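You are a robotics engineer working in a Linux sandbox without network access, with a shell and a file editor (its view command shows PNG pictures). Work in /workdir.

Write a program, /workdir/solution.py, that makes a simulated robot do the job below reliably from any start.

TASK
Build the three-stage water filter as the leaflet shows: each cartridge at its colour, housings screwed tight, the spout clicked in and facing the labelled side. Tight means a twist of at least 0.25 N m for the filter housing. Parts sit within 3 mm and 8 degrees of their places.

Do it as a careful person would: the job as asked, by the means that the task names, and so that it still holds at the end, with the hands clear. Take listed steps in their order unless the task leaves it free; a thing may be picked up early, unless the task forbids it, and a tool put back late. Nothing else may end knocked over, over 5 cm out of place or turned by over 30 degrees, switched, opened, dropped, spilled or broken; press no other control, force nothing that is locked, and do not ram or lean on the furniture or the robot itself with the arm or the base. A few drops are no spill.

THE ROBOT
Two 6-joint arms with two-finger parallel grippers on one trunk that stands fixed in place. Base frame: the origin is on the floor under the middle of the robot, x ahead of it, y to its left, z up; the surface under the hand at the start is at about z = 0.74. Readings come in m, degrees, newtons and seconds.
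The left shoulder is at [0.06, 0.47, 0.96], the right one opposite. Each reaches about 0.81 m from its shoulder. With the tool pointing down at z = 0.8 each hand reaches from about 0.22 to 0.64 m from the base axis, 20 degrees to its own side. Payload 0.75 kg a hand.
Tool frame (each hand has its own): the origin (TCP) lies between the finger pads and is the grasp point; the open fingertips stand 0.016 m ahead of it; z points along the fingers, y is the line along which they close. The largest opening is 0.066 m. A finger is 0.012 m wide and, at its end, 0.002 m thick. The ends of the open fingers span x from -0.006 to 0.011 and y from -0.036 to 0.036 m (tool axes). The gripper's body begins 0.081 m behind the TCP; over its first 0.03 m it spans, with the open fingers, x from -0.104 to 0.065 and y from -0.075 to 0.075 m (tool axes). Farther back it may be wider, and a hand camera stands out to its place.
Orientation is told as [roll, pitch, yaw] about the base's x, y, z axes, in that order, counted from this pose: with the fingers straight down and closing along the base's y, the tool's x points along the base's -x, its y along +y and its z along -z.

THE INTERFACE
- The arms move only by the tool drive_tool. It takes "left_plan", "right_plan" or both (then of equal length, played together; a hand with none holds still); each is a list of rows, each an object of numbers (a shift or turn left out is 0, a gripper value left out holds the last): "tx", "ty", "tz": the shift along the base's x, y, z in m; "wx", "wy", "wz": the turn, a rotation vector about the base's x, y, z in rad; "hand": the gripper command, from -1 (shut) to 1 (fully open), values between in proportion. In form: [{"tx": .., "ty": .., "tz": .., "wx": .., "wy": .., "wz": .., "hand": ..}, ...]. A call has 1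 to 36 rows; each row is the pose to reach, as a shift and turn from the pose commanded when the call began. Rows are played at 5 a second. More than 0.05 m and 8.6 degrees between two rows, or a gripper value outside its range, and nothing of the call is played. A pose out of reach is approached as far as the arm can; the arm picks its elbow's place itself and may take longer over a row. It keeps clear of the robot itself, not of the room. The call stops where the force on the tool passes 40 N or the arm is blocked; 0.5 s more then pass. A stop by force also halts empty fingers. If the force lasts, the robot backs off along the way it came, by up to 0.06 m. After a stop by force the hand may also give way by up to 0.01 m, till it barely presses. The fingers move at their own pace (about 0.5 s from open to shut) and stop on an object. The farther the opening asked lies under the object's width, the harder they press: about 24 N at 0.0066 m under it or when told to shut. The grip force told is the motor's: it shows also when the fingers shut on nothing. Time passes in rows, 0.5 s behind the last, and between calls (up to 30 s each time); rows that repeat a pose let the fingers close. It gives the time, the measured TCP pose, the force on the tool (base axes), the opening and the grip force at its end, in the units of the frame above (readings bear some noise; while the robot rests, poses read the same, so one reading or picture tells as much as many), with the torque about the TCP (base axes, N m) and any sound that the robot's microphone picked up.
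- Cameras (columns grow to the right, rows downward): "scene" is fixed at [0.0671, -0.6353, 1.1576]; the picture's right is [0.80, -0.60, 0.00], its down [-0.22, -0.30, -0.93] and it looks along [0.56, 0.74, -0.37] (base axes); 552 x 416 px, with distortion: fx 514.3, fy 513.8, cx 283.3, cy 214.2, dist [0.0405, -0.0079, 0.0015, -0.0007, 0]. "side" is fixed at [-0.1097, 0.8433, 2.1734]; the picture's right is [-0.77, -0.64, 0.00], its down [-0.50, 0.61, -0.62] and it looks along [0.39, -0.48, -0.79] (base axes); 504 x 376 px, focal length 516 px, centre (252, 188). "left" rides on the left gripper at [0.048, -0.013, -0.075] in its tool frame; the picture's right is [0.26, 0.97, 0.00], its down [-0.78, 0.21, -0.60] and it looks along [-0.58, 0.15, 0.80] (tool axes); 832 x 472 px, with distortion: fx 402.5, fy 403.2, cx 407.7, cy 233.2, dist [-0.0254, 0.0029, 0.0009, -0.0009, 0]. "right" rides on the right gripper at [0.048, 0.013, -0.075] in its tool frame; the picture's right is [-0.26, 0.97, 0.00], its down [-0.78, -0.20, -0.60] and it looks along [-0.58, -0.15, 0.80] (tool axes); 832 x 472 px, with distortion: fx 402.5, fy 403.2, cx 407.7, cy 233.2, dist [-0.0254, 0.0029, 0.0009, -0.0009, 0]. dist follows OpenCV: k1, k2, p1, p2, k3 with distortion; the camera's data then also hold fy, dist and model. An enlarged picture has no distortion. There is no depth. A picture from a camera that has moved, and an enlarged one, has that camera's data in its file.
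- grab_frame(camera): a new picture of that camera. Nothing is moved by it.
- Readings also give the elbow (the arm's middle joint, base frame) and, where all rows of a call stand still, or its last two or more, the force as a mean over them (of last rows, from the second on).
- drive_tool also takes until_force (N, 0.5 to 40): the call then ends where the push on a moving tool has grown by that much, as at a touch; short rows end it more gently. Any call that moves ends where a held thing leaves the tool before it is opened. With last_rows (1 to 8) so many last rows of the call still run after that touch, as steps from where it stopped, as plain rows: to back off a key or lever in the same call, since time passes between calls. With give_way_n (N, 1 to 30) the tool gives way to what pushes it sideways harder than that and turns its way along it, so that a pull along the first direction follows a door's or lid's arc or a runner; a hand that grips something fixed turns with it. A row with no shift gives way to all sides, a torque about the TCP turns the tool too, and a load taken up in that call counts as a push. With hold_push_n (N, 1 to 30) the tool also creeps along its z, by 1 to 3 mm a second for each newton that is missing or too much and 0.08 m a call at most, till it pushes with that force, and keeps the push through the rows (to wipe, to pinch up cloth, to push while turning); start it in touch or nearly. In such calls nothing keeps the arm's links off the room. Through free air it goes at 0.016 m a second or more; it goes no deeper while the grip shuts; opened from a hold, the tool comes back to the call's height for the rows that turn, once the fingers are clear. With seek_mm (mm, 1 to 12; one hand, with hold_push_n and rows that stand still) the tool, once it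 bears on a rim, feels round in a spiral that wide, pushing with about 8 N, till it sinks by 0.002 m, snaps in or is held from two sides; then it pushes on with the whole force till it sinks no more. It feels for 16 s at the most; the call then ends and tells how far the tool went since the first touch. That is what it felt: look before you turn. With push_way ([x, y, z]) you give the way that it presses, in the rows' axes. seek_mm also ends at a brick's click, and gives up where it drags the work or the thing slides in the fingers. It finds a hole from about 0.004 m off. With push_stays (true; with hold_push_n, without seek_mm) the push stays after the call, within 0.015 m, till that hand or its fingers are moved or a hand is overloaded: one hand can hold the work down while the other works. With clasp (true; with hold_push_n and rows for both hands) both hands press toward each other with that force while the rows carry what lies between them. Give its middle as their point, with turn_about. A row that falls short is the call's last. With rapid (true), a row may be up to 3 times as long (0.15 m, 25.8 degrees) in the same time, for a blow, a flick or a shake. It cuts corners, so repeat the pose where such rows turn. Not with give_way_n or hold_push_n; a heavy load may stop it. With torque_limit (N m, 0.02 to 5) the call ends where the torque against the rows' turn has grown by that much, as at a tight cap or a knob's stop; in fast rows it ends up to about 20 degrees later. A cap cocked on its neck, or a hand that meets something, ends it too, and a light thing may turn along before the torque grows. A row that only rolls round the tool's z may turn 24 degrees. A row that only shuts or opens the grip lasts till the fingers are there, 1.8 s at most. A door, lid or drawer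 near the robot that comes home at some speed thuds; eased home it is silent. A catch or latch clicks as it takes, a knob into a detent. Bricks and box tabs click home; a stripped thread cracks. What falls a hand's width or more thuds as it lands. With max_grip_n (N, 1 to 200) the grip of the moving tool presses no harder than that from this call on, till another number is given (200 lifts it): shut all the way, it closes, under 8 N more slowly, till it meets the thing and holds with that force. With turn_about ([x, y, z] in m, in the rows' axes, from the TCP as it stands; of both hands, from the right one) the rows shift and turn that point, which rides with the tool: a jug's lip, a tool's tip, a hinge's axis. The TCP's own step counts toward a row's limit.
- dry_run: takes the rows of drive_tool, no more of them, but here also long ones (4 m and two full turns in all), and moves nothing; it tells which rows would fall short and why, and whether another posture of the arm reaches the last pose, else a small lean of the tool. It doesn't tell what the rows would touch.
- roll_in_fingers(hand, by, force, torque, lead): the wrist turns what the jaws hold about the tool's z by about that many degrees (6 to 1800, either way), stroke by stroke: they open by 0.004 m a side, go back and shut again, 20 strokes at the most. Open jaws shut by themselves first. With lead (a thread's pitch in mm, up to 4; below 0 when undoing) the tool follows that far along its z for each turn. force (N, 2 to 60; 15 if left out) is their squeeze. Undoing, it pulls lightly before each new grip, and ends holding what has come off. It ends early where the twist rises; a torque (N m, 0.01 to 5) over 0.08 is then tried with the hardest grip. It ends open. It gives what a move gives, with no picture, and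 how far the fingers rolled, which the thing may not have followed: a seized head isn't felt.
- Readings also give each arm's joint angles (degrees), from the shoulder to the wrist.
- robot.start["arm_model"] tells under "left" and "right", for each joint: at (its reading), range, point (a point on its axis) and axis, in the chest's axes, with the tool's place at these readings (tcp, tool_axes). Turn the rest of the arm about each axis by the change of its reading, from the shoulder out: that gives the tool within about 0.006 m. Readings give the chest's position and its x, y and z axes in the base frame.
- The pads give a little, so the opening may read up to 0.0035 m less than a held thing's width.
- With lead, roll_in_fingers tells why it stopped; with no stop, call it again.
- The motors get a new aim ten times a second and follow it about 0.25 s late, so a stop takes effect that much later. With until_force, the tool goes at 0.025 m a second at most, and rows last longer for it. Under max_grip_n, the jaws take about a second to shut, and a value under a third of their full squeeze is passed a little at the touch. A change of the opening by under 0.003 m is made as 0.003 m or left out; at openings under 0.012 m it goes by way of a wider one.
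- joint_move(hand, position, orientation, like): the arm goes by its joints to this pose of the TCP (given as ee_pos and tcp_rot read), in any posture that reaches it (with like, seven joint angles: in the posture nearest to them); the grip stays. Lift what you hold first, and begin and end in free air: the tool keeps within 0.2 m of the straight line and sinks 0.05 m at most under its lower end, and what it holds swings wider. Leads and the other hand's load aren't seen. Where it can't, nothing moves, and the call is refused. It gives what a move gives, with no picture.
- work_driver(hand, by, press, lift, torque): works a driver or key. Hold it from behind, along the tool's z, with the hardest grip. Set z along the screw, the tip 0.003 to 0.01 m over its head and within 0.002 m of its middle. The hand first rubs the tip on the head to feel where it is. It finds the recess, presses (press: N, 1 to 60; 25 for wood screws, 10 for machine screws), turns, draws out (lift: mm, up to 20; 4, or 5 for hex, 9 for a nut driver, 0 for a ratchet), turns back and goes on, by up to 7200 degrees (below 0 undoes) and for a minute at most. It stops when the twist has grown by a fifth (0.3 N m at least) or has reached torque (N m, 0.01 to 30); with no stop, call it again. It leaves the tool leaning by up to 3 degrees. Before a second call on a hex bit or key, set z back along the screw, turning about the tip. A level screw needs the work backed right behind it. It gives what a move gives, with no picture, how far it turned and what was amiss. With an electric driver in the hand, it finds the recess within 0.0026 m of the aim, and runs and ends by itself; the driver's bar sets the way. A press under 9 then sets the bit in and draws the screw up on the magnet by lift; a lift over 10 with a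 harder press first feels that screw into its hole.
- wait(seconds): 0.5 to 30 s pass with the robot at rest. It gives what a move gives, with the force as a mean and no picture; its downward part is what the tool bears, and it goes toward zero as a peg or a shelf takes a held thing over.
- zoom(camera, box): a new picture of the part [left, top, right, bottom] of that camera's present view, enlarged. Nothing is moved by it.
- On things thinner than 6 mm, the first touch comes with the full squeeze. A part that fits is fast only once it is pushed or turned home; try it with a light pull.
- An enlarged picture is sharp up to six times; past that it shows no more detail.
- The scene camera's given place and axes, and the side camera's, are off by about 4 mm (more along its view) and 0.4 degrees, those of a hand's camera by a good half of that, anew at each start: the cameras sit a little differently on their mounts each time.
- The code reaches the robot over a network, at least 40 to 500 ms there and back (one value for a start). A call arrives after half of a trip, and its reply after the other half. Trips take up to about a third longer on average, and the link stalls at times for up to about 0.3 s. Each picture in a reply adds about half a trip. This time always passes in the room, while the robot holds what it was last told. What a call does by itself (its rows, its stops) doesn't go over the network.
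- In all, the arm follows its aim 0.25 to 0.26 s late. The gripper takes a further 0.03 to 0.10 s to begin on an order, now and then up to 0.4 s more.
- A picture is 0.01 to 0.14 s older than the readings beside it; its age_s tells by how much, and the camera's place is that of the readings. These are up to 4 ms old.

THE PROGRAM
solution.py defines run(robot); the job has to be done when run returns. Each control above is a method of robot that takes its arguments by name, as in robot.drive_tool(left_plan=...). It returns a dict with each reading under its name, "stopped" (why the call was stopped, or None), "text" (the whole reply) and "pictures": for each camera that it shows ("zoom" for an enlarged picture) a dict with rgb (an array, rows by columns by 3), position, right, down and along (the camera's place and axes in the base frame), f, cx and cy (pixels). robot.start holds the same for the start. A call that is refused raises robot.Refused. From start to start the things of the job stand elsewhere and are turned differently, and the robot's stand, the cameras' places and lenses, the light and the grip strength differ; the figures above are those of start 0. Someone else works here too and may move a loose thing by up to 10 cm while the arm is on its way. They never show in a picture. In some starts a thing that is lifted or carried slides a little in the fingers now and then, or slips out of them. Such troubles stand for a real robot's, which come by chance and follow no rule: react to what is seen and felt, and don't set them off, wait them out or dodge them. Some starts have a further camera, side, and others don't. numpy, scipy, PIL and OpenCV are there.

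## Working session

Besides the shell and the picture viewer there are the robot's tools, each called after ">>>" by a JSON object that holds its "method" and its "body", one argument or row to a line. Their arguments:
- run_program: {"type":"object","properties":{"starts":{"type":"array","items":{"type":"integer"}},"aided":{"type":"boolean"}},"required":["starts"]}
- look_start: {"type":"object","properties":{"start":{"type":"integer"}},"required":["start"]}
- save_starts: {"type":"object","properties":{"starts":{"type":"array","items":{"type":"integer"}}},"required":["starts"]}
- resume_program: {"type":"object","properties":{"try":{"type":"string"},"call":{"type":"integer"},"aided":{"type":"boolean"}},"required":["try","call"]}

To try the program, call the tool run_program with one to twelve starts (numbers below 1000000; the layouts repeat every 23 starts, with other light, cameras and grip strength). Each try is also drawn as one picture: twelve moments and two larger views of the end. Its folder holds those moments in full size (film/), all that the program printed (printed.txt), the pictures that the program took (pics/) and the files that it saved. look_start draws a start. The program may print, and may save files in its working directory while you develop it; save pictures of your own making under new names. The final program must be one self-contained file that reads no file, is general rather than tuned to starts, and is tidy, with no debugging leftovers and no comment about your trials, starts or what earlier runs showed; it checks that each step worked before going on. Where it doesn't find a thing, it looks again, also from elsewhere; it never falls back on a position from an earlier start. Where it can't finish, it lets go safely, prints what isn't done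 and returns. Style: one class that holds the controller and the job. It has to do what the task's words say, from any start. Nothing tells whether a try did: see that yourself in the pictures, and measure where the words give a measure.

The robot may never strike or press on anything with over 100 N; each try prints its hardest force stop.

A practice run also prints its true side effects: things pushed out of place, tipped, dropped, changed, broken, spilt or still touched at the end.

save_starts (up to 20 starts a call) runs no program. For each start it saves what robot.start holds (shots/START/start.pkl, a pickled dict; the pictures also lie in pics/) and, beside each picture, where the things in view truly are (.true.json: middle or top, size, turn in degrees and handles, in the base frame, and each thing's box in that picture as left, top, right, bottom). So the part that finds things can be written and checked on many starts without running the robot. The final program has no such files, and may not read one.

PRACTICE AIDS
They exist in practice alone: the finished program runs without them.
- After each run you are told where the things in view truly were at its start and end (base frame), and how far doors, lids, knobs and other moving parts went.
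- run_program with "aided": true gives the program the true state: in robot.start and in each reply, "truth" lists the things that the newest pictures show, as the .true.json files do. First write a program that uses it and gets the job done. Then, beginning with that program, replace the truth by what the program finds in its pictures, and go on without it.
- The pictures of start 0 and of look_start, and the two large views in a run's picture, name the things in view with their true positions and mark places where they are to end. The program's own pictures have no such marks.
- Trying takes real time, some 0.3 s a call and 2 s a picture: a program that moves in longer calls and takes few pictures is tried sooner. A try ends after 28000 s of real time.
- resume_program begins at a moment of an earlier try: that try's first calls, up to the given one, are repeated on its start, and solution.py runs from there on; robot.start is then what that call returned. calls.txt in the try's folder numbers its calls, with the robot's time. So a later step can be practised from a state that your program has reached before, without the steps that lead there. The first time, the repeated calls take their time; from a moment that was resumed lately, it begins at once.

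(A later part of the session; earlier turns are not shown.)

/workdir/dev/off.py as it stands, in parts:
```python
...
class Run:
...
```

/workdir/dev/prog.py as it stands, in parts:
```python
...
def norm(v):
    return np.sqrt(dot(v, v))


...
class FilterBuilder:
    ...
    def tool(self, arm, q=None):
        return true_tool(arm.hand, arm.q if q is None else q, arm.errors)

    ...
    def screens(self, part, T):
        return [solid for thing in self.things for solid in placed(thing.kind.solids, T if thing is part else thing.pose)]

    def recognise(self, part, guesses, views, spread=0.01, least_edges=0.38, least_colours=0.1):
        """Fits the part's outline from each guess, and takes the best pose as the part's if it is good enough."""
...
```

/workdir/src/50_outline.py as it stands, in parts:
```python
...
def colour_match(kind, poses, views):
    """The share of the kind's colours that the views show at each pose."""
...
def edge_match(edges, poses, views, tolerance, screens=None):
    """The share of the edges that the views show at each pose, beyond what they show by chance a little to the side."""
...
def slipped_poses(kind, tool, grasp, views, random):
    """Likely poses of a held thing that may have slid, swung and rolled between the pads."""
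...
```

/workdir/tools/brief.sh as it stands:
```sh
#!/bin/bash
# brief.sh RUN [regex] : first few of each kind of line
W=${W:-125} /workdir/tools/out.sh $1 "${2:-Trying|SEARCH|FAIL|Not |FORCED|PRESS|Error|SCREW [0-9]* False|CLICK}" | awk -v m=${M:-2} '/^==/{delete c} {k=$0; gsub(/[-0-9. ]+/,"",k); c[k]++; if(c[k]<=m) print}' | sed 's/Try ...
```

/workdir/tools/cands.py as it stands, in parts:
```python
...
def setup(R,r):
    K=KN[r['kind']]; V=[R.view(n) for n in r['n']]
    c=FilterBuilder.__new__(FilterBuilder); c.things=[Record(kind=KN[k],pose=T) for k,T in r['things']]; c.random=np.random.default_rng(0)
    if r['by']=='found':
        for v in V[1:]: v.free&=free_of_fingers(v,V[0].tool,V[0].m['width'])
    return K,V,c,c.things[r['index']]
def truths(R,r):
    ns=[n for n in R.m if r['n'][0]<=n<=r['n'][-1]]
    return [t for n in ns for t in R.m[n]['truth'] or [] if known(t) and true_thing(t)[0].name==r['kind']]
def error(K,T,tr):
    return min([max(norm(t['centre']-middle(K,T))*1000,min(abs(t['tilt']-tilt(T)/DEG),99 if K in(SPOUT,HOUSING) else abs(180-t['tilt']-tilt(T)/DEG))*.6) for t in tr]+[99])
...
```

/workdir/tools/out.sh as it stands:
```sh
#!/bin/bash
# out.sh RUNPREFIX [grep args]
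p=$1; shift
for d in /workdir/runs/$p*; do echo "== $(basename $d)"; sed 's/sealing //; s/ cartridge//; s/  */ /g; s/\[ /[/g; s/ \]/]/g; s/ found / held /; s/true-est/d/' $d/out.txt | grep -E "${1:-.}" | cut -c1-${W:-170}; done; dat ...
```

```bash
cd /workdir && cat dev/off.py tools/spots.py tools/stock.py tools/feats2.py tools/recs2.py; ls runs/028_start5
```

```text
import sys; sys.path[:0]=['/workdir/dev','/workdir/tools']
from devc import *
import glob, json
from mont import mont
def loadpic(f):
    p=json.load(open(f[:-4]+'.json')); p={k:(np.array(v,float) if isinstance(v,list) else v) for k,v in p.items()}; p['rgb']=cv2.imread(f)[:,:,::-1].copy(); return p
class Run:
    def __init__(s,name):
        s.name=name; s.dir='/workdir/runs/'+name; s.__dict__.update(pickle.load(open(s.dir+'/log.pkl','rb')))
        F=sorted((f for f in glob.glob(s.dir+'/pics/*.png') if '/000_' not in f),key=lambda f:int(f.split('/')[-1].split('_')[0]))
        N=[e['n'] for e in s.log if e['call'] in('grab_frame','zoom')]; s.files=dict(zip(N,F[len(F)-len(N):])); s.m={m['n']:m for m in s.meta if m['n']}
    def view(s,n,final=False):
        m=s.m[n]; p=loadpic(s.files[n]); err=s.errors[m['hand']] if final else m['errors']
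        K=np.array([[p["f"],0,p["cx"]],[0,p.get("fy",p["f"]),p["cy"]],[0,0,1]]); rgb=p['rgb']
        if 'dist' in p: rgb=cv2.remap(rgb,*cv2.initUndistortRectifyMap(K,p['dist'],None,K,rgb.shape[1::-1],cv2.CV_32FC1),cv2.INTER_CUBIC,borderMode=cv2.BORDER_REPLICATE)
        v=Record(n=n,arm=Record(hand=m['hand'],errors=err),q=m['q'],camera=true_camera(m['hand'],m['q'],err),tool=true_tool(m['hand'],m['q'],err),rgb=rgb,focus=K.diagonal()[:2],centre=K[:2,2],m=m)
        v.free=free_of_fingers(v,v.tool,m['width']); return v
    def survey(s): return [s.view(n,True) for n,m in s.m.items() if m['tag']=='explore' and not m['zoom']]
    def things(s):
        d={}
        for m in s.meta:
            if m['tag'] in('start','explore'):
                for t in m['truth'] or []:
                    if known(t): d[t['name'],tuple(np.round(np.array(t['centre'])/.02))]=t
        return [Record(kind=k,pose=T) for k,T in map(true_thing,d.values())]
def patch(v,centre,size,pts=(),out=260,label='',cols=None):
    u=project(v,np.array([centre]))[0]; r=size/2*v.focus[0]/apply(inverse(v.camera),centre)[2]; k=out/(2*r)
    M=np.array([[k,0,out/2-k*u[0]],[0,k,out/2-k*u[1]]]); im=cv2.warpAffine(np.ascontiguousarray(v.rgb[...,::-1]),M,(out,out),flags=cv2.INTER_CUBIC)
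    for i,p in enumerate(np.reshape(pts,(-1,2))): cv2.circle(im,tuple(np.round(M@[*p,1]).astype(int).clip(-9999,9999).tolist()),1,(0,255,0) if cols is None else cols[i],-1)
    cv2.putText(im,label,(2,12),0,.4,(0,0,0),3); cv2.putText(im,label,(2,12),0,.4,(0,255,255),1); return im
def sheet(ims,cols,out='/workdir/tmp/a.png'):
    ims=list(ims); ims+=[ims[0]*0]*(-len(ims)%cols); cv2.imwrite(out,np.vstack([np.hstack(ims[i:i+cols]) for i in range(0,len(ims),cols)]))
def oldviews(run,only=None):
    import kin
    out={}
    for p in kin.runpics('/workdir/runs/'+run):
        h=p['cam']; k=int(p['file'].split('/')[-1][:3])
        if h not in SIDE or (only and k not in only): continue
        R=Run.__new__(Run); n=p['e']['note'][h]; R.m={k:dict(hand=h,q=n['q'],errors=n['err'],width=n['width'])}; R.files={k:p['file']}; out[k]=R.view(k)
    np.set_printoptions(precision=2); return out
def overlay(v,kind,T,centre,size,out=400,label='',screens=(),edges=None):
    pts,px,nr,ok=outline(kind.edges if edges is None else edges,T,v); ok&=shown(v,pts)&~hidden(placed(kind.solids,T)+list(screens),pts,v.camera[:3,3])
    return patch(v,apply(T,centre),size,px[ok],out,label)
"""spots.py KIND MAX RUN...: redoes the searches of the job"""
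import sys; sys.path.insert(0,'/workdir/tools')
from cands import *
for name in sys.argv[3:]:
    R=Run(name); out=[]; seen=set()
    for r in R.recs:
        if r['by']=='spot' and R.m[r['n'][-1]]['tag']=='job' and sys.argv[1] in r['kind'] and r['n'][0] not in seen and len(out)<int(sys.argv[2]):
            seen.add(r['n'][0]); K,V,c,p=setup(R,r); tw=[middle(K,t.pose) for t in c.things if t.kind is K and t is not p]
            tr=[t for t in truths(R,r) if all(norm(t['centre']-x)>.03 for x in tw)]
            if not tr or sum(shown(v,np.array([tr[-1]['centre']]))[0] for v in V)<2: continue
            mid=np.array(tr[-1]['centre'])+[.04,-.05,0]; res=[]
            for askew in (0,1):
                g=[T for rest in K.rests for T in resting_poses(K,rest,V,mid,.14,c.surroundings(p) if askew else None,c.random)[:3] if all(norm(middle(K,T)-x)>.04 for x in tw)]
                c.recognise(p,g,V,least_edges=0,least_colours=.3)
                res.append('%.0f/%.0f%s'%(100*edge_match(K.edges,p.pose,V,.8*MM,c.screens(p,p.pose)),100*colour_match(K,p.pose,V),'+' if error(K,p.pose,tr)<9 else '(%.0f)'%error(K,p.pose,tr)))
            out.append('%d:%s,%s'%(r['n'][-1],*res))
    print(name,*out,'cpu %.0f'%time.process_time(),flush=True)
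"""stock.py RUN...: redoes the initial finding and the base checks"""
import sys; sys.path.insert(0,'/workdir/tools')
from cands import *
for name in sys.argv[1:]:
    R=Run(name); out=[]; cache={}; nb=0
    for r in R.recs:
        if r['by']=='spot' and R.m[r['n'][-1]]['tag']=='explore':
            K,V,c,p=setup(R,dict(r,n=[])); V=cache.setdefault(tuple(r['n']),None) or [R.view(n,True) for n in r['n']]; cache[tuple(r['n'])]=V
            p.pose=pose(place=[.5,0,.74]); ok=c.spot(p,V,xyz(.5,.3*SIDE[V[0].arm.hand],TABLE),.27)
            e=min([norm(middle(K,p.pose)-middle(K,t.pose))*1000 for t in R.things() if t.kind is K]+[999])
            out.append('%s%s %.0f/%.0f%s'%(K.name.split()[-1][0],'' if ok else ' FAIL',100*edge_match(K.edges,p.pose,V,.8*MM,c.screens(p,p.pose)),100*colour_match(K,p.pose,V),' ERR%.0f'%e if e>18 else ''))
        elif r['kind']=='base' and len(r['guesses'])==1 and r['by']=='inspect' and nb<8:
            K,V,c,p=setup(R,r); nb+=1; ok=c.recognise(p,r['guesses'],V,least_edges=0); out.append('B%.0f'%(100*edge_match(K.edges,p.pose,V,.8*MM,c.screens(p,p.pose))))
    print(name,*out,'cpu %.0f'%time.process_time(),flush=True)
import pickle,numpy as np
np.set_printoptions(precision=2,suppress=True,linewidth=200)
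rows=pickle.load(open('/workdir/tmp/feats.pkl','rb'))
for key in sorted({(r['kind'],r['by']) for r in rows}):
    S=[r for r in rows if (r['kind'],r['by'])==key]; G={}
    for r in S:
        if r['err']<6 and r['f'][0]>G.get((r['run'],r['n']),dict(f=[0]))['f'][0]: G[r['run'],r['n']]=r
    F=[r for r in S if r['err']>12]; I=lambda a:' '.join('%2d'%round(x*100) for x in a)
    t=np.sort([r['f']+[r['col']] for r in G.values()]+[[1]*7]*2,0); f=np.sort([r['f']+[r['col']] for r in F]+[[0]*7]*2,0)
    print('%-9s %-8s'%key,'T%3d'%len(G),I(t[0]),'|',I(t[1]),'|',I(np.median(t,0)),' F%3d'%len(F),I(f[-1]),'|',I(f[-2]),'pen %.0f'%min([r['pen'] for r in G.values()]+[0]))
"""recs2.py SIZE run:n ...: overlays across runs"""
import sys; sys.path[:0]=['/workdir/dev','/workdir/tools']
from recs import *
out=int(sys.argv[1]); ims=[]
for a in sys.argv[2:]:
    name,n=a.split(':'); R=Run(name); r=[r for r in R.recs if r['n'][-1]<=int(n)][-1]
    for n in r['n']: ims.append(draw(R.view(n),KN[r['kind']],r['pose'] if r['ok'] else r['guesses'][0],out,f"{name} {n} {r['by']} {'' if r['ok'] else 'FAIL'}"))
sheet(ims,min(len(ims),1300//out))
calls.txt
film
film.png
log.pkl
out.txt
pics
printed.txt
solution.py
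```

```bash
cd /workdir && cat tools/cands.py tools/recs.py; M=3 W=150 tools/brief.sh 028 'found|Trying' | head -90
```

```text
"""cands.py RUN...: true and false candidate fits for recorded recognitions"""
import sys; sys.path.insert(0,'/workdir/dev')
from off import *
def setup(R,r):
    K=KN[r['kind']]; V=[R.view(n) for n in r['n']]
    c=FilterBuilder.__new__(FilterBuilder); c.things=[Record(kind=KN[k],pose=T) for k,T in r['things']]; c.random=np.random.default_rng(0)
    if r['by']=='found':
        for v in V[1:]: v.free&=free_of_fingers(v,V[0].tool,V[0].m['width'])
    return K,V,c,c.things[r['index']]
def truths(R,r):
    ns=[n for n in R.m if r['n'][0]<=n<=r['n'][-1]]
    return [t for n in ns for t in R.m[n]['truth'] or [] if known(t) and true_thing(t)[0].name==r['kind']]
def error(K,T,tr):
    return min([max(norm(t['centre']-middle(K,T))*1000,min(abs(t['tilt']-tilt(T)/DEG),99 if K in(SPOUT,HOUSING) else abs(180-t['tilt']-tilt(T)/DEG))*.6) for t in tr]+[99])
if __name__=='__main__':
  for name in sys.argv[1:]:
    R=Run(name); out=[]; cnt={}; seen=set()
    for i,r in enumerate(R.recs):
        if r['kind'] in('base','tray') or R.m[r['n'][-1]]['tag']!='job' or r['by']=='measure_held' or tuple(r['n']) in seen: continue
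        key=(r['kind'],r['by']); cnt[key]=cnt.get(key,0)+1; seen.add(tuple(r['n']))
        if cnt[key]>(8 if r['kind']=='spout' else 4 if r['by']=='spot' or r['kind']=='housing' else 2) or r['by']=='pick' and cnt[key]>2: continue
        K,V,c,p=setup(R,r); g=list(r['guesses']); tr=truths(R,r)
        if r['by']=='inspect':
            mid=centre(K,g[0]); att=moved(g[0],-xyz(*mid[:2],TABLE+.025))
            g+=[T for T in resting_poses(K,att,V,mid,.04,True,c.random) if error(K,T,tr)>14][:3]
        for T in g+[r['pose']]:
            T=refine(K.edges,T,V,c.screens(p,T),[.005]*3+[.08]*3); out.append((i,T,error(K,T,tr)))
    pickle.dump(out,open(f'/workdir/tmp/cand_{name}.pkl','wb'))
"""recs.py RUN n [n...]: overlays of the recognitions that ended at these calls"""
import sys; sys.path.insert(0,'/workdir/dev')
from off import *
def draw(v,kind,T,out=420,label='',screens=()):
    pts,px,nr,ok=outline(kind.edges,T,v); ok&=shown(v,pts)&~hidden(placed(kind.solids,T)+list(screens),pts,v.camera[:3,3])
    size=np.array(v.free.shape[::-1]); P=px.clip(0,size); c=(P.min(0)+P.max(0))/2; k=out/(np.ptp(P,axis=0).max()*1.12+20)
    M=np.array([[k,0,out/2-k*c[0]],[0,k,out/2-k*c[1]]]); im=cv2.warpAffine(np.ascontiguousarray(v.rgb[...,::-1]),M,(out,out),flags=cv2.INTER_CUBIC)
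    for p in px[ok]: cv2.circle(im,tuple(np.round(M@[*p,1]).astype(int).clip(-9999,9999).tolist()),1,(0,255,0),-1)
    cv2.putText(im,label,(2,12),0,.4,(0,0,0),3); cv2.putText(im,label,(2,12),0,.4,(0,255,255),1); return im
if __name__=='__main__':
    R=Run(sys.argv[1]); ims=[]; out=int(sys.argv[2])
    for r in R.recs:
        if str(r['n'][-1]) in sys.argv[3:]:
            for n in r['n']: ims.append(draw(R.view(n),KN[r['kind']],r['pose'] if r['ok'] else r['guesses'][0],out,f"{n} {r['by']} {'' if r['ok'] else 'FAIL'}"))
    sheet(ims,min(len(ims),1300//out))
== 028_start1
! the spout doesn't go on.
== 028_start5
! the housing has slipped in the fingers.
! the spout doesn't go on.
! the spout has slipped in the fingers.
! the camera can't be brought to look there.
! the camera can't be brought to look there.
! the camera can't be brought to look there.
== 028_start7
! stopped in row 9 (right hand): the held thing left the tool; the commanded pose is now the measured one.
! the housing is no longer where it was.
! the housing has slipped in the fingers.
! the housing doesn't sit right.
! the orange doesn't sit right.
! the orange is no longer where it was.
! the orange isn't in the fingers.
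! the orange isn't to be seen.
! the orange isn't to be seen.
! the orange isn't to be seen.
! the orange isn't in the fingers.
! the orange isn't in the fingers.
! the orange is no longer where it was.
! the orange can't be reached.
! the orange can't be reached.
! the orange is no longer where it was.
20:08
```

```bash
cd /workdir && cat > tools/held.py <<'EOF'
"""held.py RUN...: plain fit against slip search for the in-hand measurements"""
import sys; sys.path.insert(0,'/workdir/tools')
from cands import *
for name in sys.argv[1:]:
    R=Run(name); out=[]
    for r in R.recs:
        if r['by']=='found':
            K,V,c,p=setup(R,r); tr=truths(R,r); tool=V[0].tool; grasp=V[0].m['held'][1]; res=[]; P=[]
            for g in ([tool@grasp],slipped_poses(K,tool,grasp,V,c.random)[:3]):
                c.recognise(p,g,V,4*MM,-1,-1); P.append(p.pose)
                res.append('%.0f/%.0f(%.0f)'%(100*edge_match(K.edges,p.pose,V,.8*MM,c.screens(p,p.pose)),100*colour_match(K,p.pose,V),error(K,p.pose,tr)))
            d=norm(P[0][:3,3]-P[1][:3,3])*1000
            out.append('%d%s%d:%s'%(r['n'][-1],K.name.split()[-1][0],len(V),res[0])+(','+res[1]+'d%.0f'%d if d>1.5 else ''))
    print(name,*out,'cpu %.0f'%time.process_time(),flush=True)
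EOF
export OMP_NUM_THREADS=1; python3 tools/held.py 028_start1 028_start5 > tmp/h1.txt 2>&1 & python3 tools/held.py 028_start7 027_start3 > tmp/h2.txt 2>&1; wait; cat tmp/h1.txt tmp/h2.txt
```

```text
028_start1 149r1:68/65(2) 153r1:64/65(3) 194r1:69/65(2) 198r1:63/65(2) 225r1:70/65(3) 236r1:66/65(3) 261c1:11/73(18),8/77(18)d13 265c3:15/82(19),62/87(3)d20 272c1:62/77(3) 293c1:61/77(3) 300c1:59/77(3) 323c1:66/73(3) 331c1:64/73(3) 360h3:55/55(2) 373h3:56/46(3) 441h3:29/9(36),68/56(2)d36 452h3:50/47(3) 524h3:73/60(3) 537h3:57/65(3) 608s3:71/48(3) 629s3:53/39(2),74/37(4)d3 646s3:68/54(3) cpu 35
028_start5 156r1:68/65(4) 165r1:69/65(4) 190r1:68/65(3) 195r1:64/65(3),49/41(34)d8 220r1:69/65(3) 224r1:64/65(3),48/68(40)d7 245c1:59/75(4) 251c1:59/70(4) 273c1:52/77(3),41/77(82)d81 280c1:48/77(4),29/77(75)d76 308c1:59/53(2) 312c1:58/58(3) 339h3:20/8(9),62/58(3)d8 366h3:64/58(3) 377h3:60/39(3) 440h3:28/10(12),67/49(3)d12 450h3:51/44(3) 520h3:64/43(5) 531h3:60/44(4) 608s3:73/46(3) 619s3:66/54(4) 636s3:8/39(41),63/59(1)d40 cpu 71
028_start7 220r1:68/65(3) 224r3:79/88(3) 231r1:63/65(3) 255r1:65/62(3) 261r1:63/62(4) 284r1:69/65(3) 290r1:64/65(4) 316c1:66/70(3) 323c1:64/73(3) 344c1:64/77(3) 352c1:65/77(3) 375c1:58/77(4) 381c1:57/77(4) 408h3:63/62(3) 418h3:54/54(4) 531h3:62/64(3) 581h3:4/39(16),64/73(3)d41 591h3:52/44(4) 657h3:66/59(3) 679h3:67/59(2) 689h3:64/58(3) cpu 33
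027_start3 cpu 34
```

```bash
cd /workdir && cat tools/foot.py tools/calls.py; W=170 tools/out.sh 028_start7 | sed -n '/HOLD 3[89]/,$p' | head -50
```

```text
"""foot.py RUN n count: the held part's foot in the base frame after the measurement at n"""
import sys; sys.path.insert(0,'/workdir/dev')
from off import *
def qs(r,hand):
    c=Record(snapped=False,arms={hand:Record()}); FilterBuilder.read(c,r); return c.arms[hand].q
if __name__=='__main__':
  for a in sys.argv[2:]:
    name,n=a.split(':'); n=int(n); R=Run(name); r=[r for r in R.recs if r['n'][-1]<=n][-1]; m=R.m[r['n'][0]]; h=m['hand']
    g=inverse(true_tool(h,m['q'],m['errors']))@r['pose']; B=inverse(dict(r['things'])['base']); print(a)
    for e in R.log[n-1:n+int(sys.argv[1])]:
        if h+'_ee_pos' in e['r']:
            T=B@true_tool(h,qs(e['r'],h),m['errors'])@g
            print(e['n'],e['call'][:5],np.round(T[:3,3]*1000,1),np.round(T[:2,2]/DEG,1),'w%.0f'%(e['r'][h+'_width']*1000),np.round(B[:3,:3]@e['r'][h+'_contact_force']))
    r=[r for r in R.recs if r['n'][-1]>n][0]; T=B@r['pose']; print(' then',r['n'],np.round(T[:3,3]*1000,1),np.round(T[:2,2]/DEG,1))
import sys,pickle,numpy as np
np.set_printoptions(precision=1,suppress=True,linewidth=220)
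L=pickle.load(open(f'/workdir/runs/{sys.argv[1]}/log.pkl','rb'))['log']; a,b=int(sys.argv[2]),int(sys.argv[3])
for e in L:
    if a<=e['n']<=b:
        r,kw=e['r'],e['kw']; h='left' if 'left' in (kw.get('hand'),kw.get('camera')) or 'left_plan' in kw else 'right'
        if 't' not in r: print(e['n'],e['call'],kw); continue
        p=kw.get(h+'_plan',[]); ex={k:v for k,v in r.items() if not k.startswith(('left_','right_','chest')) and k not in('t','text','truth') and 'allow a turn' not in k and 'so far' not in k and v}
        print(e['n'],e['call'][:5],h[0],len(p),np.array([p[-1][k]*1000 for k in('tx','ty','tz')]) if p else '',{k:v for k,v in kw.items() if 'plan' not in k} if p else '',r['t'],np.array(r[h+'_ee_pos'])*1000,'w',round(r[h+'_width']*1000,1),r[h+'_finger_force'],'F',r[h+'_contact_force'],r[h+'_ft_torque'],np.delete(r[h+'_joint angles'],2),ex or '')
HOLD 395 housing right lean 30/30 camz -0.5 z84 q [33. 35. 89. -35. 41. 76.] slant 0
 rec 409 held housing OK v3 e0.77 c0.65 est [-106.3 -0.2 220.] t1.8 d [-1. -0.9 1.] t0.0
 rec 419 held housing OK v3 e0.75 c0.59 est [-106. 0.3 105.7] t2.6 d [-0. -0.9 -2.7] t2.0
 rec 431 inspect housing OK v2 e0.80 c0.56 est [-108.1 -0.4 99.7] t0.2 d [-0.1 -0.2 -0.7] t0.0
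SCREW 464 True 0.15 0.15 0.15! 0.4!
 rec 469 inspect housing OK v2 e0.84 c0.65 est [-108.3 -0.6 91.2] t0.1 d [0. 0. -0.2] t0.0
HOME 469 housing
 rec 474 inspect housing OK v2 e0.83 c0.66 est [390. 164.4 62.1] t0.2 d [-1.2 3.1 -1.1] t0.0
HOLD 474 housing right lean 20/20 camz -0.3 z72 q [21. 49. 61. -1. 50. 7.] slant 0
STOP r 484 [241.3 134.9 215.] q6 -3 w 0.0 20.5 F [7.5, 4.5, 2.1] tz 0.04 stopped: stopped in row 9 (right hand): the held thing left the tool; the commanded pose is now t
Trying again, since stopped in row 9 (right hand): the held thing left the tool; the commanded pose is now the measured one.
SEARCH 487 housing
 rec 500 spot housing OK v5 e0.80 c0.69 est [249.7 193.8 27.4] t90.6 d [-1.6 2.3 0.6] t90.0
 rec 504 inspect base OK v2 e0.77 c0.62 est [0. 0. 30.5] t0.3 d [-0. 0. -0.5] t0.0
 rec 508 inspect housing OK v2 e0.85 c0.52 est [250. 193.8 27.8] t90.5 d [-1.9 2.3 0.2] t90.0
 rec 512 inspect orange OK v2 e0.88 c0.79 est [59.1 -0.2 91.] t0.1 d [0.4 1.2 -0.] t0.0
HOME 512 orange
 rec 516 inspect black OK v2 e0.88 c0.87 est [-24.9 -0.2 90.9] t0.2 d [-0.5 0.4 0.1] t0.0
HOME 516 black
 rec 520 inspect housing OK v2 e0.85 c0.58 est [249.8 193.5 28.] t90.5 d [-1.7 2.6 0.] t90.0
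HOLD 520 housing right lean 20/90 camz 1.0 z12 q [36. 58. 52. -19. 61. 156.] slant 0
 rec 532 held housing OK v3 e0.76 c0.68 est [251.1 194.3 70.4] t89.7 d [-1.7 2.3 1.6] t90.0
 rec 540 inspect housing OK v2 e0.69 c0.62 est [562.3 -65.1 22.1] t97.7 d [-3.6 3.9 5.9] t90.0
HOLD 540 housing right lean 12/90 camz -1.0 z104 q [1. 47. 78. -2. 68. -60.] slant 0
 rec 542 pick housing FAIL v1 e0.27 c0.58 est [562.3 -65.1 22.1] t97.7 d [-3.6 3.9 5.9] t90.0
Trying again, since the housing is no longer where it was.
 rec 549 inspect base OK v2 e0.77 c0.69 est [-0. -0. 30.5] t0.2 d [0. 0. -0.5] t0.0
 rec 554 inspect housing OK v2 e0.83 c0.48 est [559. -65.4 27.9] t89.5 d [-0.2 4.3 0.1] t90.0
 rec 558 inspect orange OK v2 e0.88 c0.65 est [59.4 -0.4 91.] t0.1 d [0.1 1.4 0.] t0.0
HOME 558 orange
 rec 562 inspect black OK v2 e0.89 c0.87 est [-24.5 -0.2 90.7] t0.0 d [-1. 0.4 0.3] t0.0
HOME 562 black
 rec 567 inspect housing OK v2 e0.83 c0.60 est [558.7 -65.1 27.9] t89.7 d [0. 4. 0.1] t90.0
HOLD 567 housing right lean 0/90 camz -1.0 z104 q [1. 38. 92. 1. 50. -67.] slant 0
 rec 582 held housing OK v3 e0.79 c0.71 est [-27.6 14.4 221.7] t27.4 d [0.7 1. -1.7] t28.0
 rec 592 held housing OK v3 e0.77 c0.54 est [-25.8 0. 108.6] t0.4 d [1.2 -0.3 -2.6] t1.0
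 rec 600 inspect housing OK v2 e0.85 c0.62 est [-24. -0.1 99.] t0.4 d [-0.6 -0.1 1.] t0.0
SCREW 632 True 0.15 0.15 0.15! 0.4!
 rec 636 inspect housing OK v2 e0.82 c0.68 est [-24.5 -0.5 91.7] t0.1 d [-0.1 0.3 -0.7] t0.0
HOME 636 housing
 rec 641 inspect housing OK v2 e0.84 c0.73 est [329.1 28.3 31.6] t90.1 d [-0.2 2.7 0.4] t90.0
HOLD 641 housing right lean 11/90 camz -1.0 z72 q [27. 34. 100. -8. 37. 124.] slant 0
 rec 658 held housing OK v3 e0.80 c0.59 est [59.2 0.5 220.9] t0.8 d [0.2 0.5 -0.9] t1.0
Trying again, since the housing has slipped in the fingers.
 rec 666 inspect base OK v2 e0.75 c0.66 est [0. 0. 30.5] t0.1 d [0. 0. -0.5] t0.0
 rec 672 inspect orange OK v2 e0.89 c0.87 est [59.2 -0.1 90.7] t0.1 d [0.2 1.2 0.3] t0.0
HOME 672 orange
 rec 680 held housing OK v3 e0.80 c0.61 est [61.5 -1.2 219.8] t0.7 d [-1.5 0.9 -0.8] t1.0
 rec 690 held housing OK v3 e0.79 c0.58 est [61. 1.7 112.2] t0.7 d [0.7 1.6 -0.2] t0.0
 rec 699 inspect housing OK v2 e0.85 c0.65 est [55.3 -5.5 101.] t3.2 d [-0.7 1.1 -0.] t3.0
```

```bash
cd /workdir && python3 tools/foot.py 7 028_start7:690 028_start7:592 028_start7:419 028_start5:378 028_start5:451 028_start5:532 028_start1:374 028_start1:453 028_start1:538 | sed 's/  */ /g' | cut -c1-100
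```

```text
028_start7:690
690 drive [62.5 4. 54.4] [-0.6 -0.5] w53 [ 0. -2. 1.]
691 drive [62.2 2.2 53. ] [ 0.1 -0.1] w53 [-0. 0. 3.]
692 drive [59.1 -0.7 52.3] [ 0.2 -0.1] w53 [0. 2. 4.]
693 drive [55.3 0.6 44.4] [ 0.6 -1.4] w53 [ 2. -6. 11.]
694 drive [57.1 -0.8 36.5] [-0.1 -0.4] w66 [ 1. -0. 3.]
695 drive [57.3 -3.1 98.4] [-0.3 0.4] w66 [-1. 5. -6.]
696 drive [147.5 107.9 315. ] [-20.6 -53.2] w66 [-1. 7. 4.]
 then [697, 699] [57.5 -3.2 43.6] [-2.2 -2.3]
028_start7:592
592 drive [-24.1 -0.2 47.9] [-0. 0.2] w52 [ 2. -1. 1.]
593 drive [-24.9 -0.3 49.7] [-0.1 0.2] w52 [-9. 6. -5.]
594 drive [-23.8 1.3 41.2] [-0.1 -0.2] w52 [ 4. -5. 9.]
595 drive [-24.1 -0.8 33.9] [-0. 0.3] w66 [ 0. -1. 3.]
596 drive [-23.8 1. 100.9] [-0.1 0. ] w66 [ 1. 1. -5.]
597 drive [147.7 -54.2 148.7] [-46.8 16.5] w66 [-1. 0. 3.]
599 drive [ -76.1 -183.7 217.9] [ 7.9 48.2] w66 [12. -9. -4.]
 then [598, 600] [-23.8 -0.4 41.5] [-0.2 0.3]
028_start7:419
419 drive [-101.4 0.4 44.9] [-2.9 0.5] w55 [ 2. -2. 2.]
420 drive [-106. 0.8 49.2] [-0.4 -0. ] w55 [-10. 13. -3.]
421 drive [-108.6 -1.3 49.7] [0.2 0.5] w55 [-8. 11. -3.]
422 drive [-107.1 -1.5 49.7] [-0.3 0.3] w55 [-4. 5. -5.]
423 drive [-107.9 -0.6 51.7] [-0.1 -0. ] w55 [-8. 9. -3.]
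424 drive [-108.7 1.2 42.4] [ 0.5 -0.5] w55 [ 6. -6. 7.]
425 drive [-107.7 -0.3 36.3] [ 0.1 -0.1] w66 [ 2. -2. 2.]
426 drive [-108.9 -0.4 104. ] [ 0.4 -0.2] w66 [ 0. -1. -6.]
 then [429, 431] [-108.3 -0.5 42.2] [0.1 0.1]
028_start5:378
378 drive [-107.5 -4.3 45.9] [-1. 1.8] w54 [ 2. -1. 2.]
379 drive [-107.8 -2.1 47.6] [-0.6 0.3] w54 [-11. 11. -4.]
380 drive [-108.4 -0.8 51.3] [-0.1 0.1] w54 [-11. 10. -4.]
381 drive [-107.9 0.7 41.5] [ 0.4 -0.3] w54 [-2. 1. 11.]
382 drive [-107.7 -0.1 35.9] [0.2 0. ] w66 [-1. 0. 3.]
383 drive [-108.9 1.1 103. ] [0.3 0. ] w66 [-2. 1. -5.]
384 drive [ 377.6 -340.7 212.1] [16.3 29.3] w66 [3. 6. 1.]
385 drive [ 377.4 -341.5 211.7] [16.4 29.4] w66 [2. 4. 1.]
 then [386, 388] [-107.5 -0.5 42.7] [-0.1 0.2]
028_start5:451
451 drive [-24.9 -6.1 50.6] [0.4 0.8] w54 [ 2. -3. 0.]
452 drive [-23.3 -2.6 52.3] [-0.1 0.2] w54 [ 5. -12. 0.]
453 drive [-24.8 1.2 53.2] [ 0.3 -0.5] w54 [ 3. -8. 2.]
454 drive [-23.7 0.2 41.3] [ 0.4 -0.4] w54 [ 5. -9. 6.]
455 drive [-22.5 -1.5 34.7] [0.1 0.2] w66 [ 1. -3. 3.]
456 drive [-21.3 1.7 101.2] [-0.3 -0.3] w66 [ 0. 1. -4.]
457 drive [ -17.6 -121.6 70.9] [-0.3 6.7] w66 [-0. 1. 3.]
 then [458, 460] [-23.5 0.3 41.2] [0.1 0.3]
028_start5:532
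532 drive [58.2 -0.9 48.6] [ 0.4 -0. ] w54 [ 1. -0. 2.]
533 drive [63.6 -2.8 50. ] [-0.6 0.4] w54 [-1. 9. -7.]
534 drive [61.9 -0.6 52.1] [0.1 0.1] w54 [-1. 2. -2.]
535 drive [60.7 0.7 53.3] [ 0.5 -0.2] w54 [ 2. -5. 2.]
536 drive [60.4 0.6 40.7] [ 0.2 -0.9] w54 [ 2. -5. 10.]
537 drive [60.4 -1.6 35.8] [ 0.1 -0.3] w66 [-0. -2. 1.]
538 drive [ 59.3 -0.3 102.7] [ 0.1 -0.2] w66 [ 0. 1. -6.]
539 drive [-13.9 -0.6 191.7] [ 38.8 -29.5] w66 [ 3. -2. 2.]
 then [540, 542] [61. -0.4 42.2] [-0.3 0.3]
028_start1:374
374 drive [-107.1 -1.7 45.2] [-0.7 2.1] w55 [ 1. -2. 1.]
375 drive [-106.9 0.9 50.1] [-0. 0.1] w55 [-7. 12. -4.]
376 drive [-107.2 -0.1 51.4] [0. 0.1] w55 [-8. 12. -3.]
377 drive [-109.5 0.8 40.5] [ 0.8 -0.1] w54 [-4. 5. 9.]
378 drive [-109. 1.3 40.5] [ 0.6 -0.3] w66 [-1. 2. 1.]
379 drive [-107.3 -0.5 101.3] [-0.1 0.2] w66 [ 0. 0. -5.]
380 drive [-217. -47.6 186.2] [ 26.6 -44.3] w66 [-4. 1. 2.]
 then [381, 383] [-107.8 -0.3 41.8] [-0.2 -0. ]
028_start1:453
453 drive [-23.7 -6.8 44. ] [-1. 3.3] w54 [ 1. -1. 2.]
454 drive [-22.6 0.9 50.2] [-0.2 0.1] w54 [-6. 12. -2.]
455 drive [-24.7 -0.6 50.2] [-0.2 0.1] w54 [-3. 6. -4.]
456 drive [-26.5 0.5 41. ] [0.8 0.2] w54 [ 0. 3. 11.]
457 drive [-26.7 0.9 41.2] [0.8 0.1] w66 [-1. 1. 0.]
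458 drive [-23.9 0.9 102.9] [-0.1 0. ] w66 [ 1. 1. -5.]
459 drive [-144.5 -58.1 121.1] [19.8 3.6] w66 [ 6. -5. -2.]
 then [460, 462] [-23.7 -0. 42.4] [-0.2 0.1]
028_start1:538
538 drive [57.9 -3.5 44.5] [0.8 1.4] w54 [-2. 1. 1.]
539 drive [58.8 3.5 48.3] [0.1 0. ] w54 [ 1. -6. 1.]
540 drive [59.5 2. 52.3] [-0.1 0.2] w54 [-1. 9. -4.]
541 drive [59.9 0.7 54.4] [-0.1 0.1] w54 [-4. 15. -3.]
542 drive [59.4 -2. 38.9] [-0.2 0.9] w54 [1. 5. 9.]
543 drive [59.5 -1.2 36.8] [-0.2 0.7] w66 [-0. 2. 3.]
544 drive [ 58.4 -0.3 101.9] [0. 0.7] w66 [ 1. -0. -4.]
545 drive [-33.9 -51.4 224. ] [-34.5 -37.1] w66 [-6. 1. 1.]
 then [546, 548] [60.1 -0.2 42.4] [-0.2 0.2]
```

```bash
cd /workdir && W=170 tools/out.sh 028_start5 | sed -n '/HOLD 59/,$p' | uniq -c | head -30; python3 tools/calls.py 028_start5 636 660 | sed 's/  */ /g' | cut -c1-170
```

```text
      1 HOLD 592 spout right lean 2/0 camz 0.0 z122 q [5. 40. 66. 1. 71. 7.] slant 0
      1  settle 596 r [-1.3 1.7 -0.7] -> [0.5 -0.9 0.4] 4
      1  rec 609 held spout OK v3 e0.86 c0.19 est [122. -31.5 147.6] t1.6 yaw -1.3 d [-1.1 -0. 0.4] t1.0
      1  rec 620 held spout OK v3 e0.71 c0.51 est [108.2 -23.4 79.5] t1.7 yaw -34.8 d [15. -6. 35.5] t1.0
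      1 Trying again, since the spout doesn't go on.
      1  rec 629 inspect base OK v2 e0.73 c0.64 est [-0. -0. 30.5] t0.2 d [0. 0. -0.5] t0.0
      1  rec 637 held spout OK v3 e0.63 c0.68 est [66.3 45.5 213.3] t58.6 yaw -27.1 d [72.5 -65.3 -23.3] t2.0
      1 Trying again, since the spout has slipped in the fingers.
      1  rec 644 inspect base OK v2 e0.73 c0.65 est [0. 0. 30.5] t0.2 d [0. 0. -0.5] t0.0
      1 Trying again, since the camera can't be brought to look there.
      1  rec 651 inspect base OK v2 e0.73 c0.62 est [0. 0. 30.5] t0.8 d [-0. -0. -0.5] t0.0
      1 Trying again, since the camera can't be brought to look there.
      1  rec 658 inspect base OK v2 e0.75 c0.58 est [-0. -0. 30.5] t0.8 d [0. 0. -0.5] t0.0
      1 Trying again, since the camera can't be brought to look there.
      1  rec 665 inspect base OK v2 e0.76 c0.53 est [-0. -0. 30.5] t0.2 d [0. 0. -0.5] t0.0
      1 Trying again, since the camera can't be brought to look there.
      1  rec 674 inspect base OK v2 e0.72 c0.63 est [0. -0. 30.5] t0.5 d [0. 0. -0.5] t0.0
      1 Trying again, since the camera can't be brought to look there.
      1  rec 681 inspect base OK v2 e0.77 c0.64 est [0. 0. 30.5] t0.0 d [-0. -0. -0.5] t0.0
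      1 Trying again, since the camera can't be brought to look there.
      1  rec 691 inspect base OK v2 e0.75 c0.63 est [0. -0. 30.5] t0.8 d [0. 0. -0.5] t0.0
      1 Trying again, since the camera can't be brought to look there.
      1  rec 698 inspect base OK v2 e0.73 c0.61 est [0. 0. 30.5] t0.1 d [0. 0. -0.5] t0.0
      1 Trying again, since the camera can't be brought to look there.
      1  rec 707 inspect base OK v2 e0.67 c0.61 est [0. 0. 30.5] t0.1 d [0. 0. -0.5] t0.0
      1 Trying again, since the camera can't be brought to look there.
      1  rec 715 inspect base OK v2 e0.74 c0.56 est [0. 0. 30.5] t0.3 d [-0. -0. -0.5] t0.0
      1 Trying again, since the camera can't be brought to look there.
      1  rec 722 inspect base OK v2 e0.78 c0.54 est [-0. 0. 30.5] t0.4 d [0. 0. -0.5] t0.0
      1 Trying again, since the camera can't be brought to look there.
636 zoom {'camera': 'left', 'box': [141, 47, 582, 298]}
637 drive l 15 [ 51.6 406.2 48.6] {} 1607.1 [ 300.1 486.6 1022.3] w 65.6 0.0 F [0.6, -1.7, -4.0] [0.1, -0.09, 0.05] [ -1.8 -21.7 119.2 -2.6 82.9 -4.8] 
638 joint l 0 1608.9 [ 299.8 486.6 1022.6] w 65.6 0.0 F [-3.8, 1.0, -2.0] [-0.06, -0.09, 0.0] [ -1.8 -21.7 119.2 -2.6 83. -4.8] 
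639 joint r 0 1609.7 [422.4 -95. 980.1] w 6.4 32.9 F [4.4, 4.1, 0.3] [-0.07, 0.06, 0.0] [ 45.8 34.2 54.9 0.4 89.9 -18.7] 
640 drive r 18 [-118.8 -381.1 30.8] {} 1613.9 [ 303.2 -474.1 1021.7] w 6.4 32.7 F [6.1, 1.7, 1.5] [-0.07, 0.14, 0.16] [ -2.7 -21.8 119.3 2.1 82. -2.4] 
641 drive l 23 [ 162.7 -389.1 -117.9] {} 1619.1 [463.5 101.2 899.7] w 65.6 0.0 F [-7.2, 4.4, 2.4] [0.05, -0.04, -0.21] [ 26.6 33. 89.2 65.1 55.5 132.3] 
642 grab_frame {'camera': 'left'}
643 drive l 26 [-155.4 -166.7 40.4] {} 1625.2 [304.2 -69. 936.7] w 65.6 0.0 F [-5.9, 15.8, -3.0] [0.1, 0.11, 0.1] [68.8 46.7 41.7 -9.5 82.4 70.2] 
644 zoom {'camera': 'left', 'box': [251, 0, 832, 329]}
645 zoom {'camera': 'right', 'box': [249, 134, 808, 451]}
646 joint l 0 1626.5 [304.7 -69. 939. ] w 65.6 0.0 F [1.0, -5.1, 1.1] [0.08, 0.01, -0.01] [68.8 46.7 41.3 -9.5 82.8 70.2] 
647 joint r 0 1627.3 [ 301.6 -474.7 1021.1] w 6.2 32.8 F [-3.3, 1.1, -2.8] [0.0, -0.11, -0.06] [ -2.8 -21.9 119.5 2.2 82.1 -2.4] 
648 drive l 28 [134.6 163.6 10.7] {} 1633.6 [438.7 91.4 945.9] w 65.6 0.1 F [6.2, -7.0, -1.0] [-0.01, -0.08, 0.06] [ 42.3 30.1 69.3 7.6 69.9 -156.3] 
649 zoom {'camera': 'left', 'box': [120, 0, 733, 347]}
650 drive l 30 [-218.2 -65.1 -47.5] {} 1640.4 [223.7 28.8 913.1] w 65.6 0.1 F [0.9, -1.1, 3.1] [0.14, 0.08, 0.03] [ 80.9 17. 102.6 -37.8 48.7 107.5] 
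651 zoom {'camera': 'left', 'box': [172, 0, 688, 292]}
652 zoom {'camera': 'right', 'box': [248, 133, 808, 451]}
653 joint l 0 1641.7 [223.6 29. 912.8] w 65.6 0.0 F [-0.2, -1.2, -0.3] [0.06, 0.03, 0.01] [ 80.9 17. 102.6 -37.8 48.7 107.6] 
654 joint r 0 1642.5 [ 302.4 -474.7 1021.8] w 5.5 32.7 F [-2.2, 0.4, -2.1] [0.03, -0.03, 0.0] [ -2.8 -21.8 119.3 2.2 82.2 -2.4] 
655 drive l 26 [185.9 62.8 -12. ] {} 1648.5 [411.4 89.5 908.9] w 65.6 0.1 F [0.9, -0.4, 2.9] [-0.01, 0.04, -0.07] [ 39. 17.5 112.8 85. 21.9 119.3] 
656 grab_frame {'camera': 'left'}
657 drive l 27 [-139.9 -113.2 2.2] {} 1654.7 [272.1 -21.7 909.7] w 65.6 0.0 F [0.8, -0.3, 2.8] [0.14, 0.06, 0.01] [ 74.8 26.5 87. -30.1 49. 88.3] 
658 zoom {'camera': 'left', 'box': [220, 0, 832, 346]}
659 zoom {'camera': 'right', 'box': [248, 133, 808, 451]}
660 joint l 0 1656.0 [272.1 -20.7 909.2] w 65.6 0.0 F [-0.5, 1.8, 0.0] [-0.02, 0.0, -0.06] [ 74.8 26.6 87.1 -30.2 49.2 88.4] 
```

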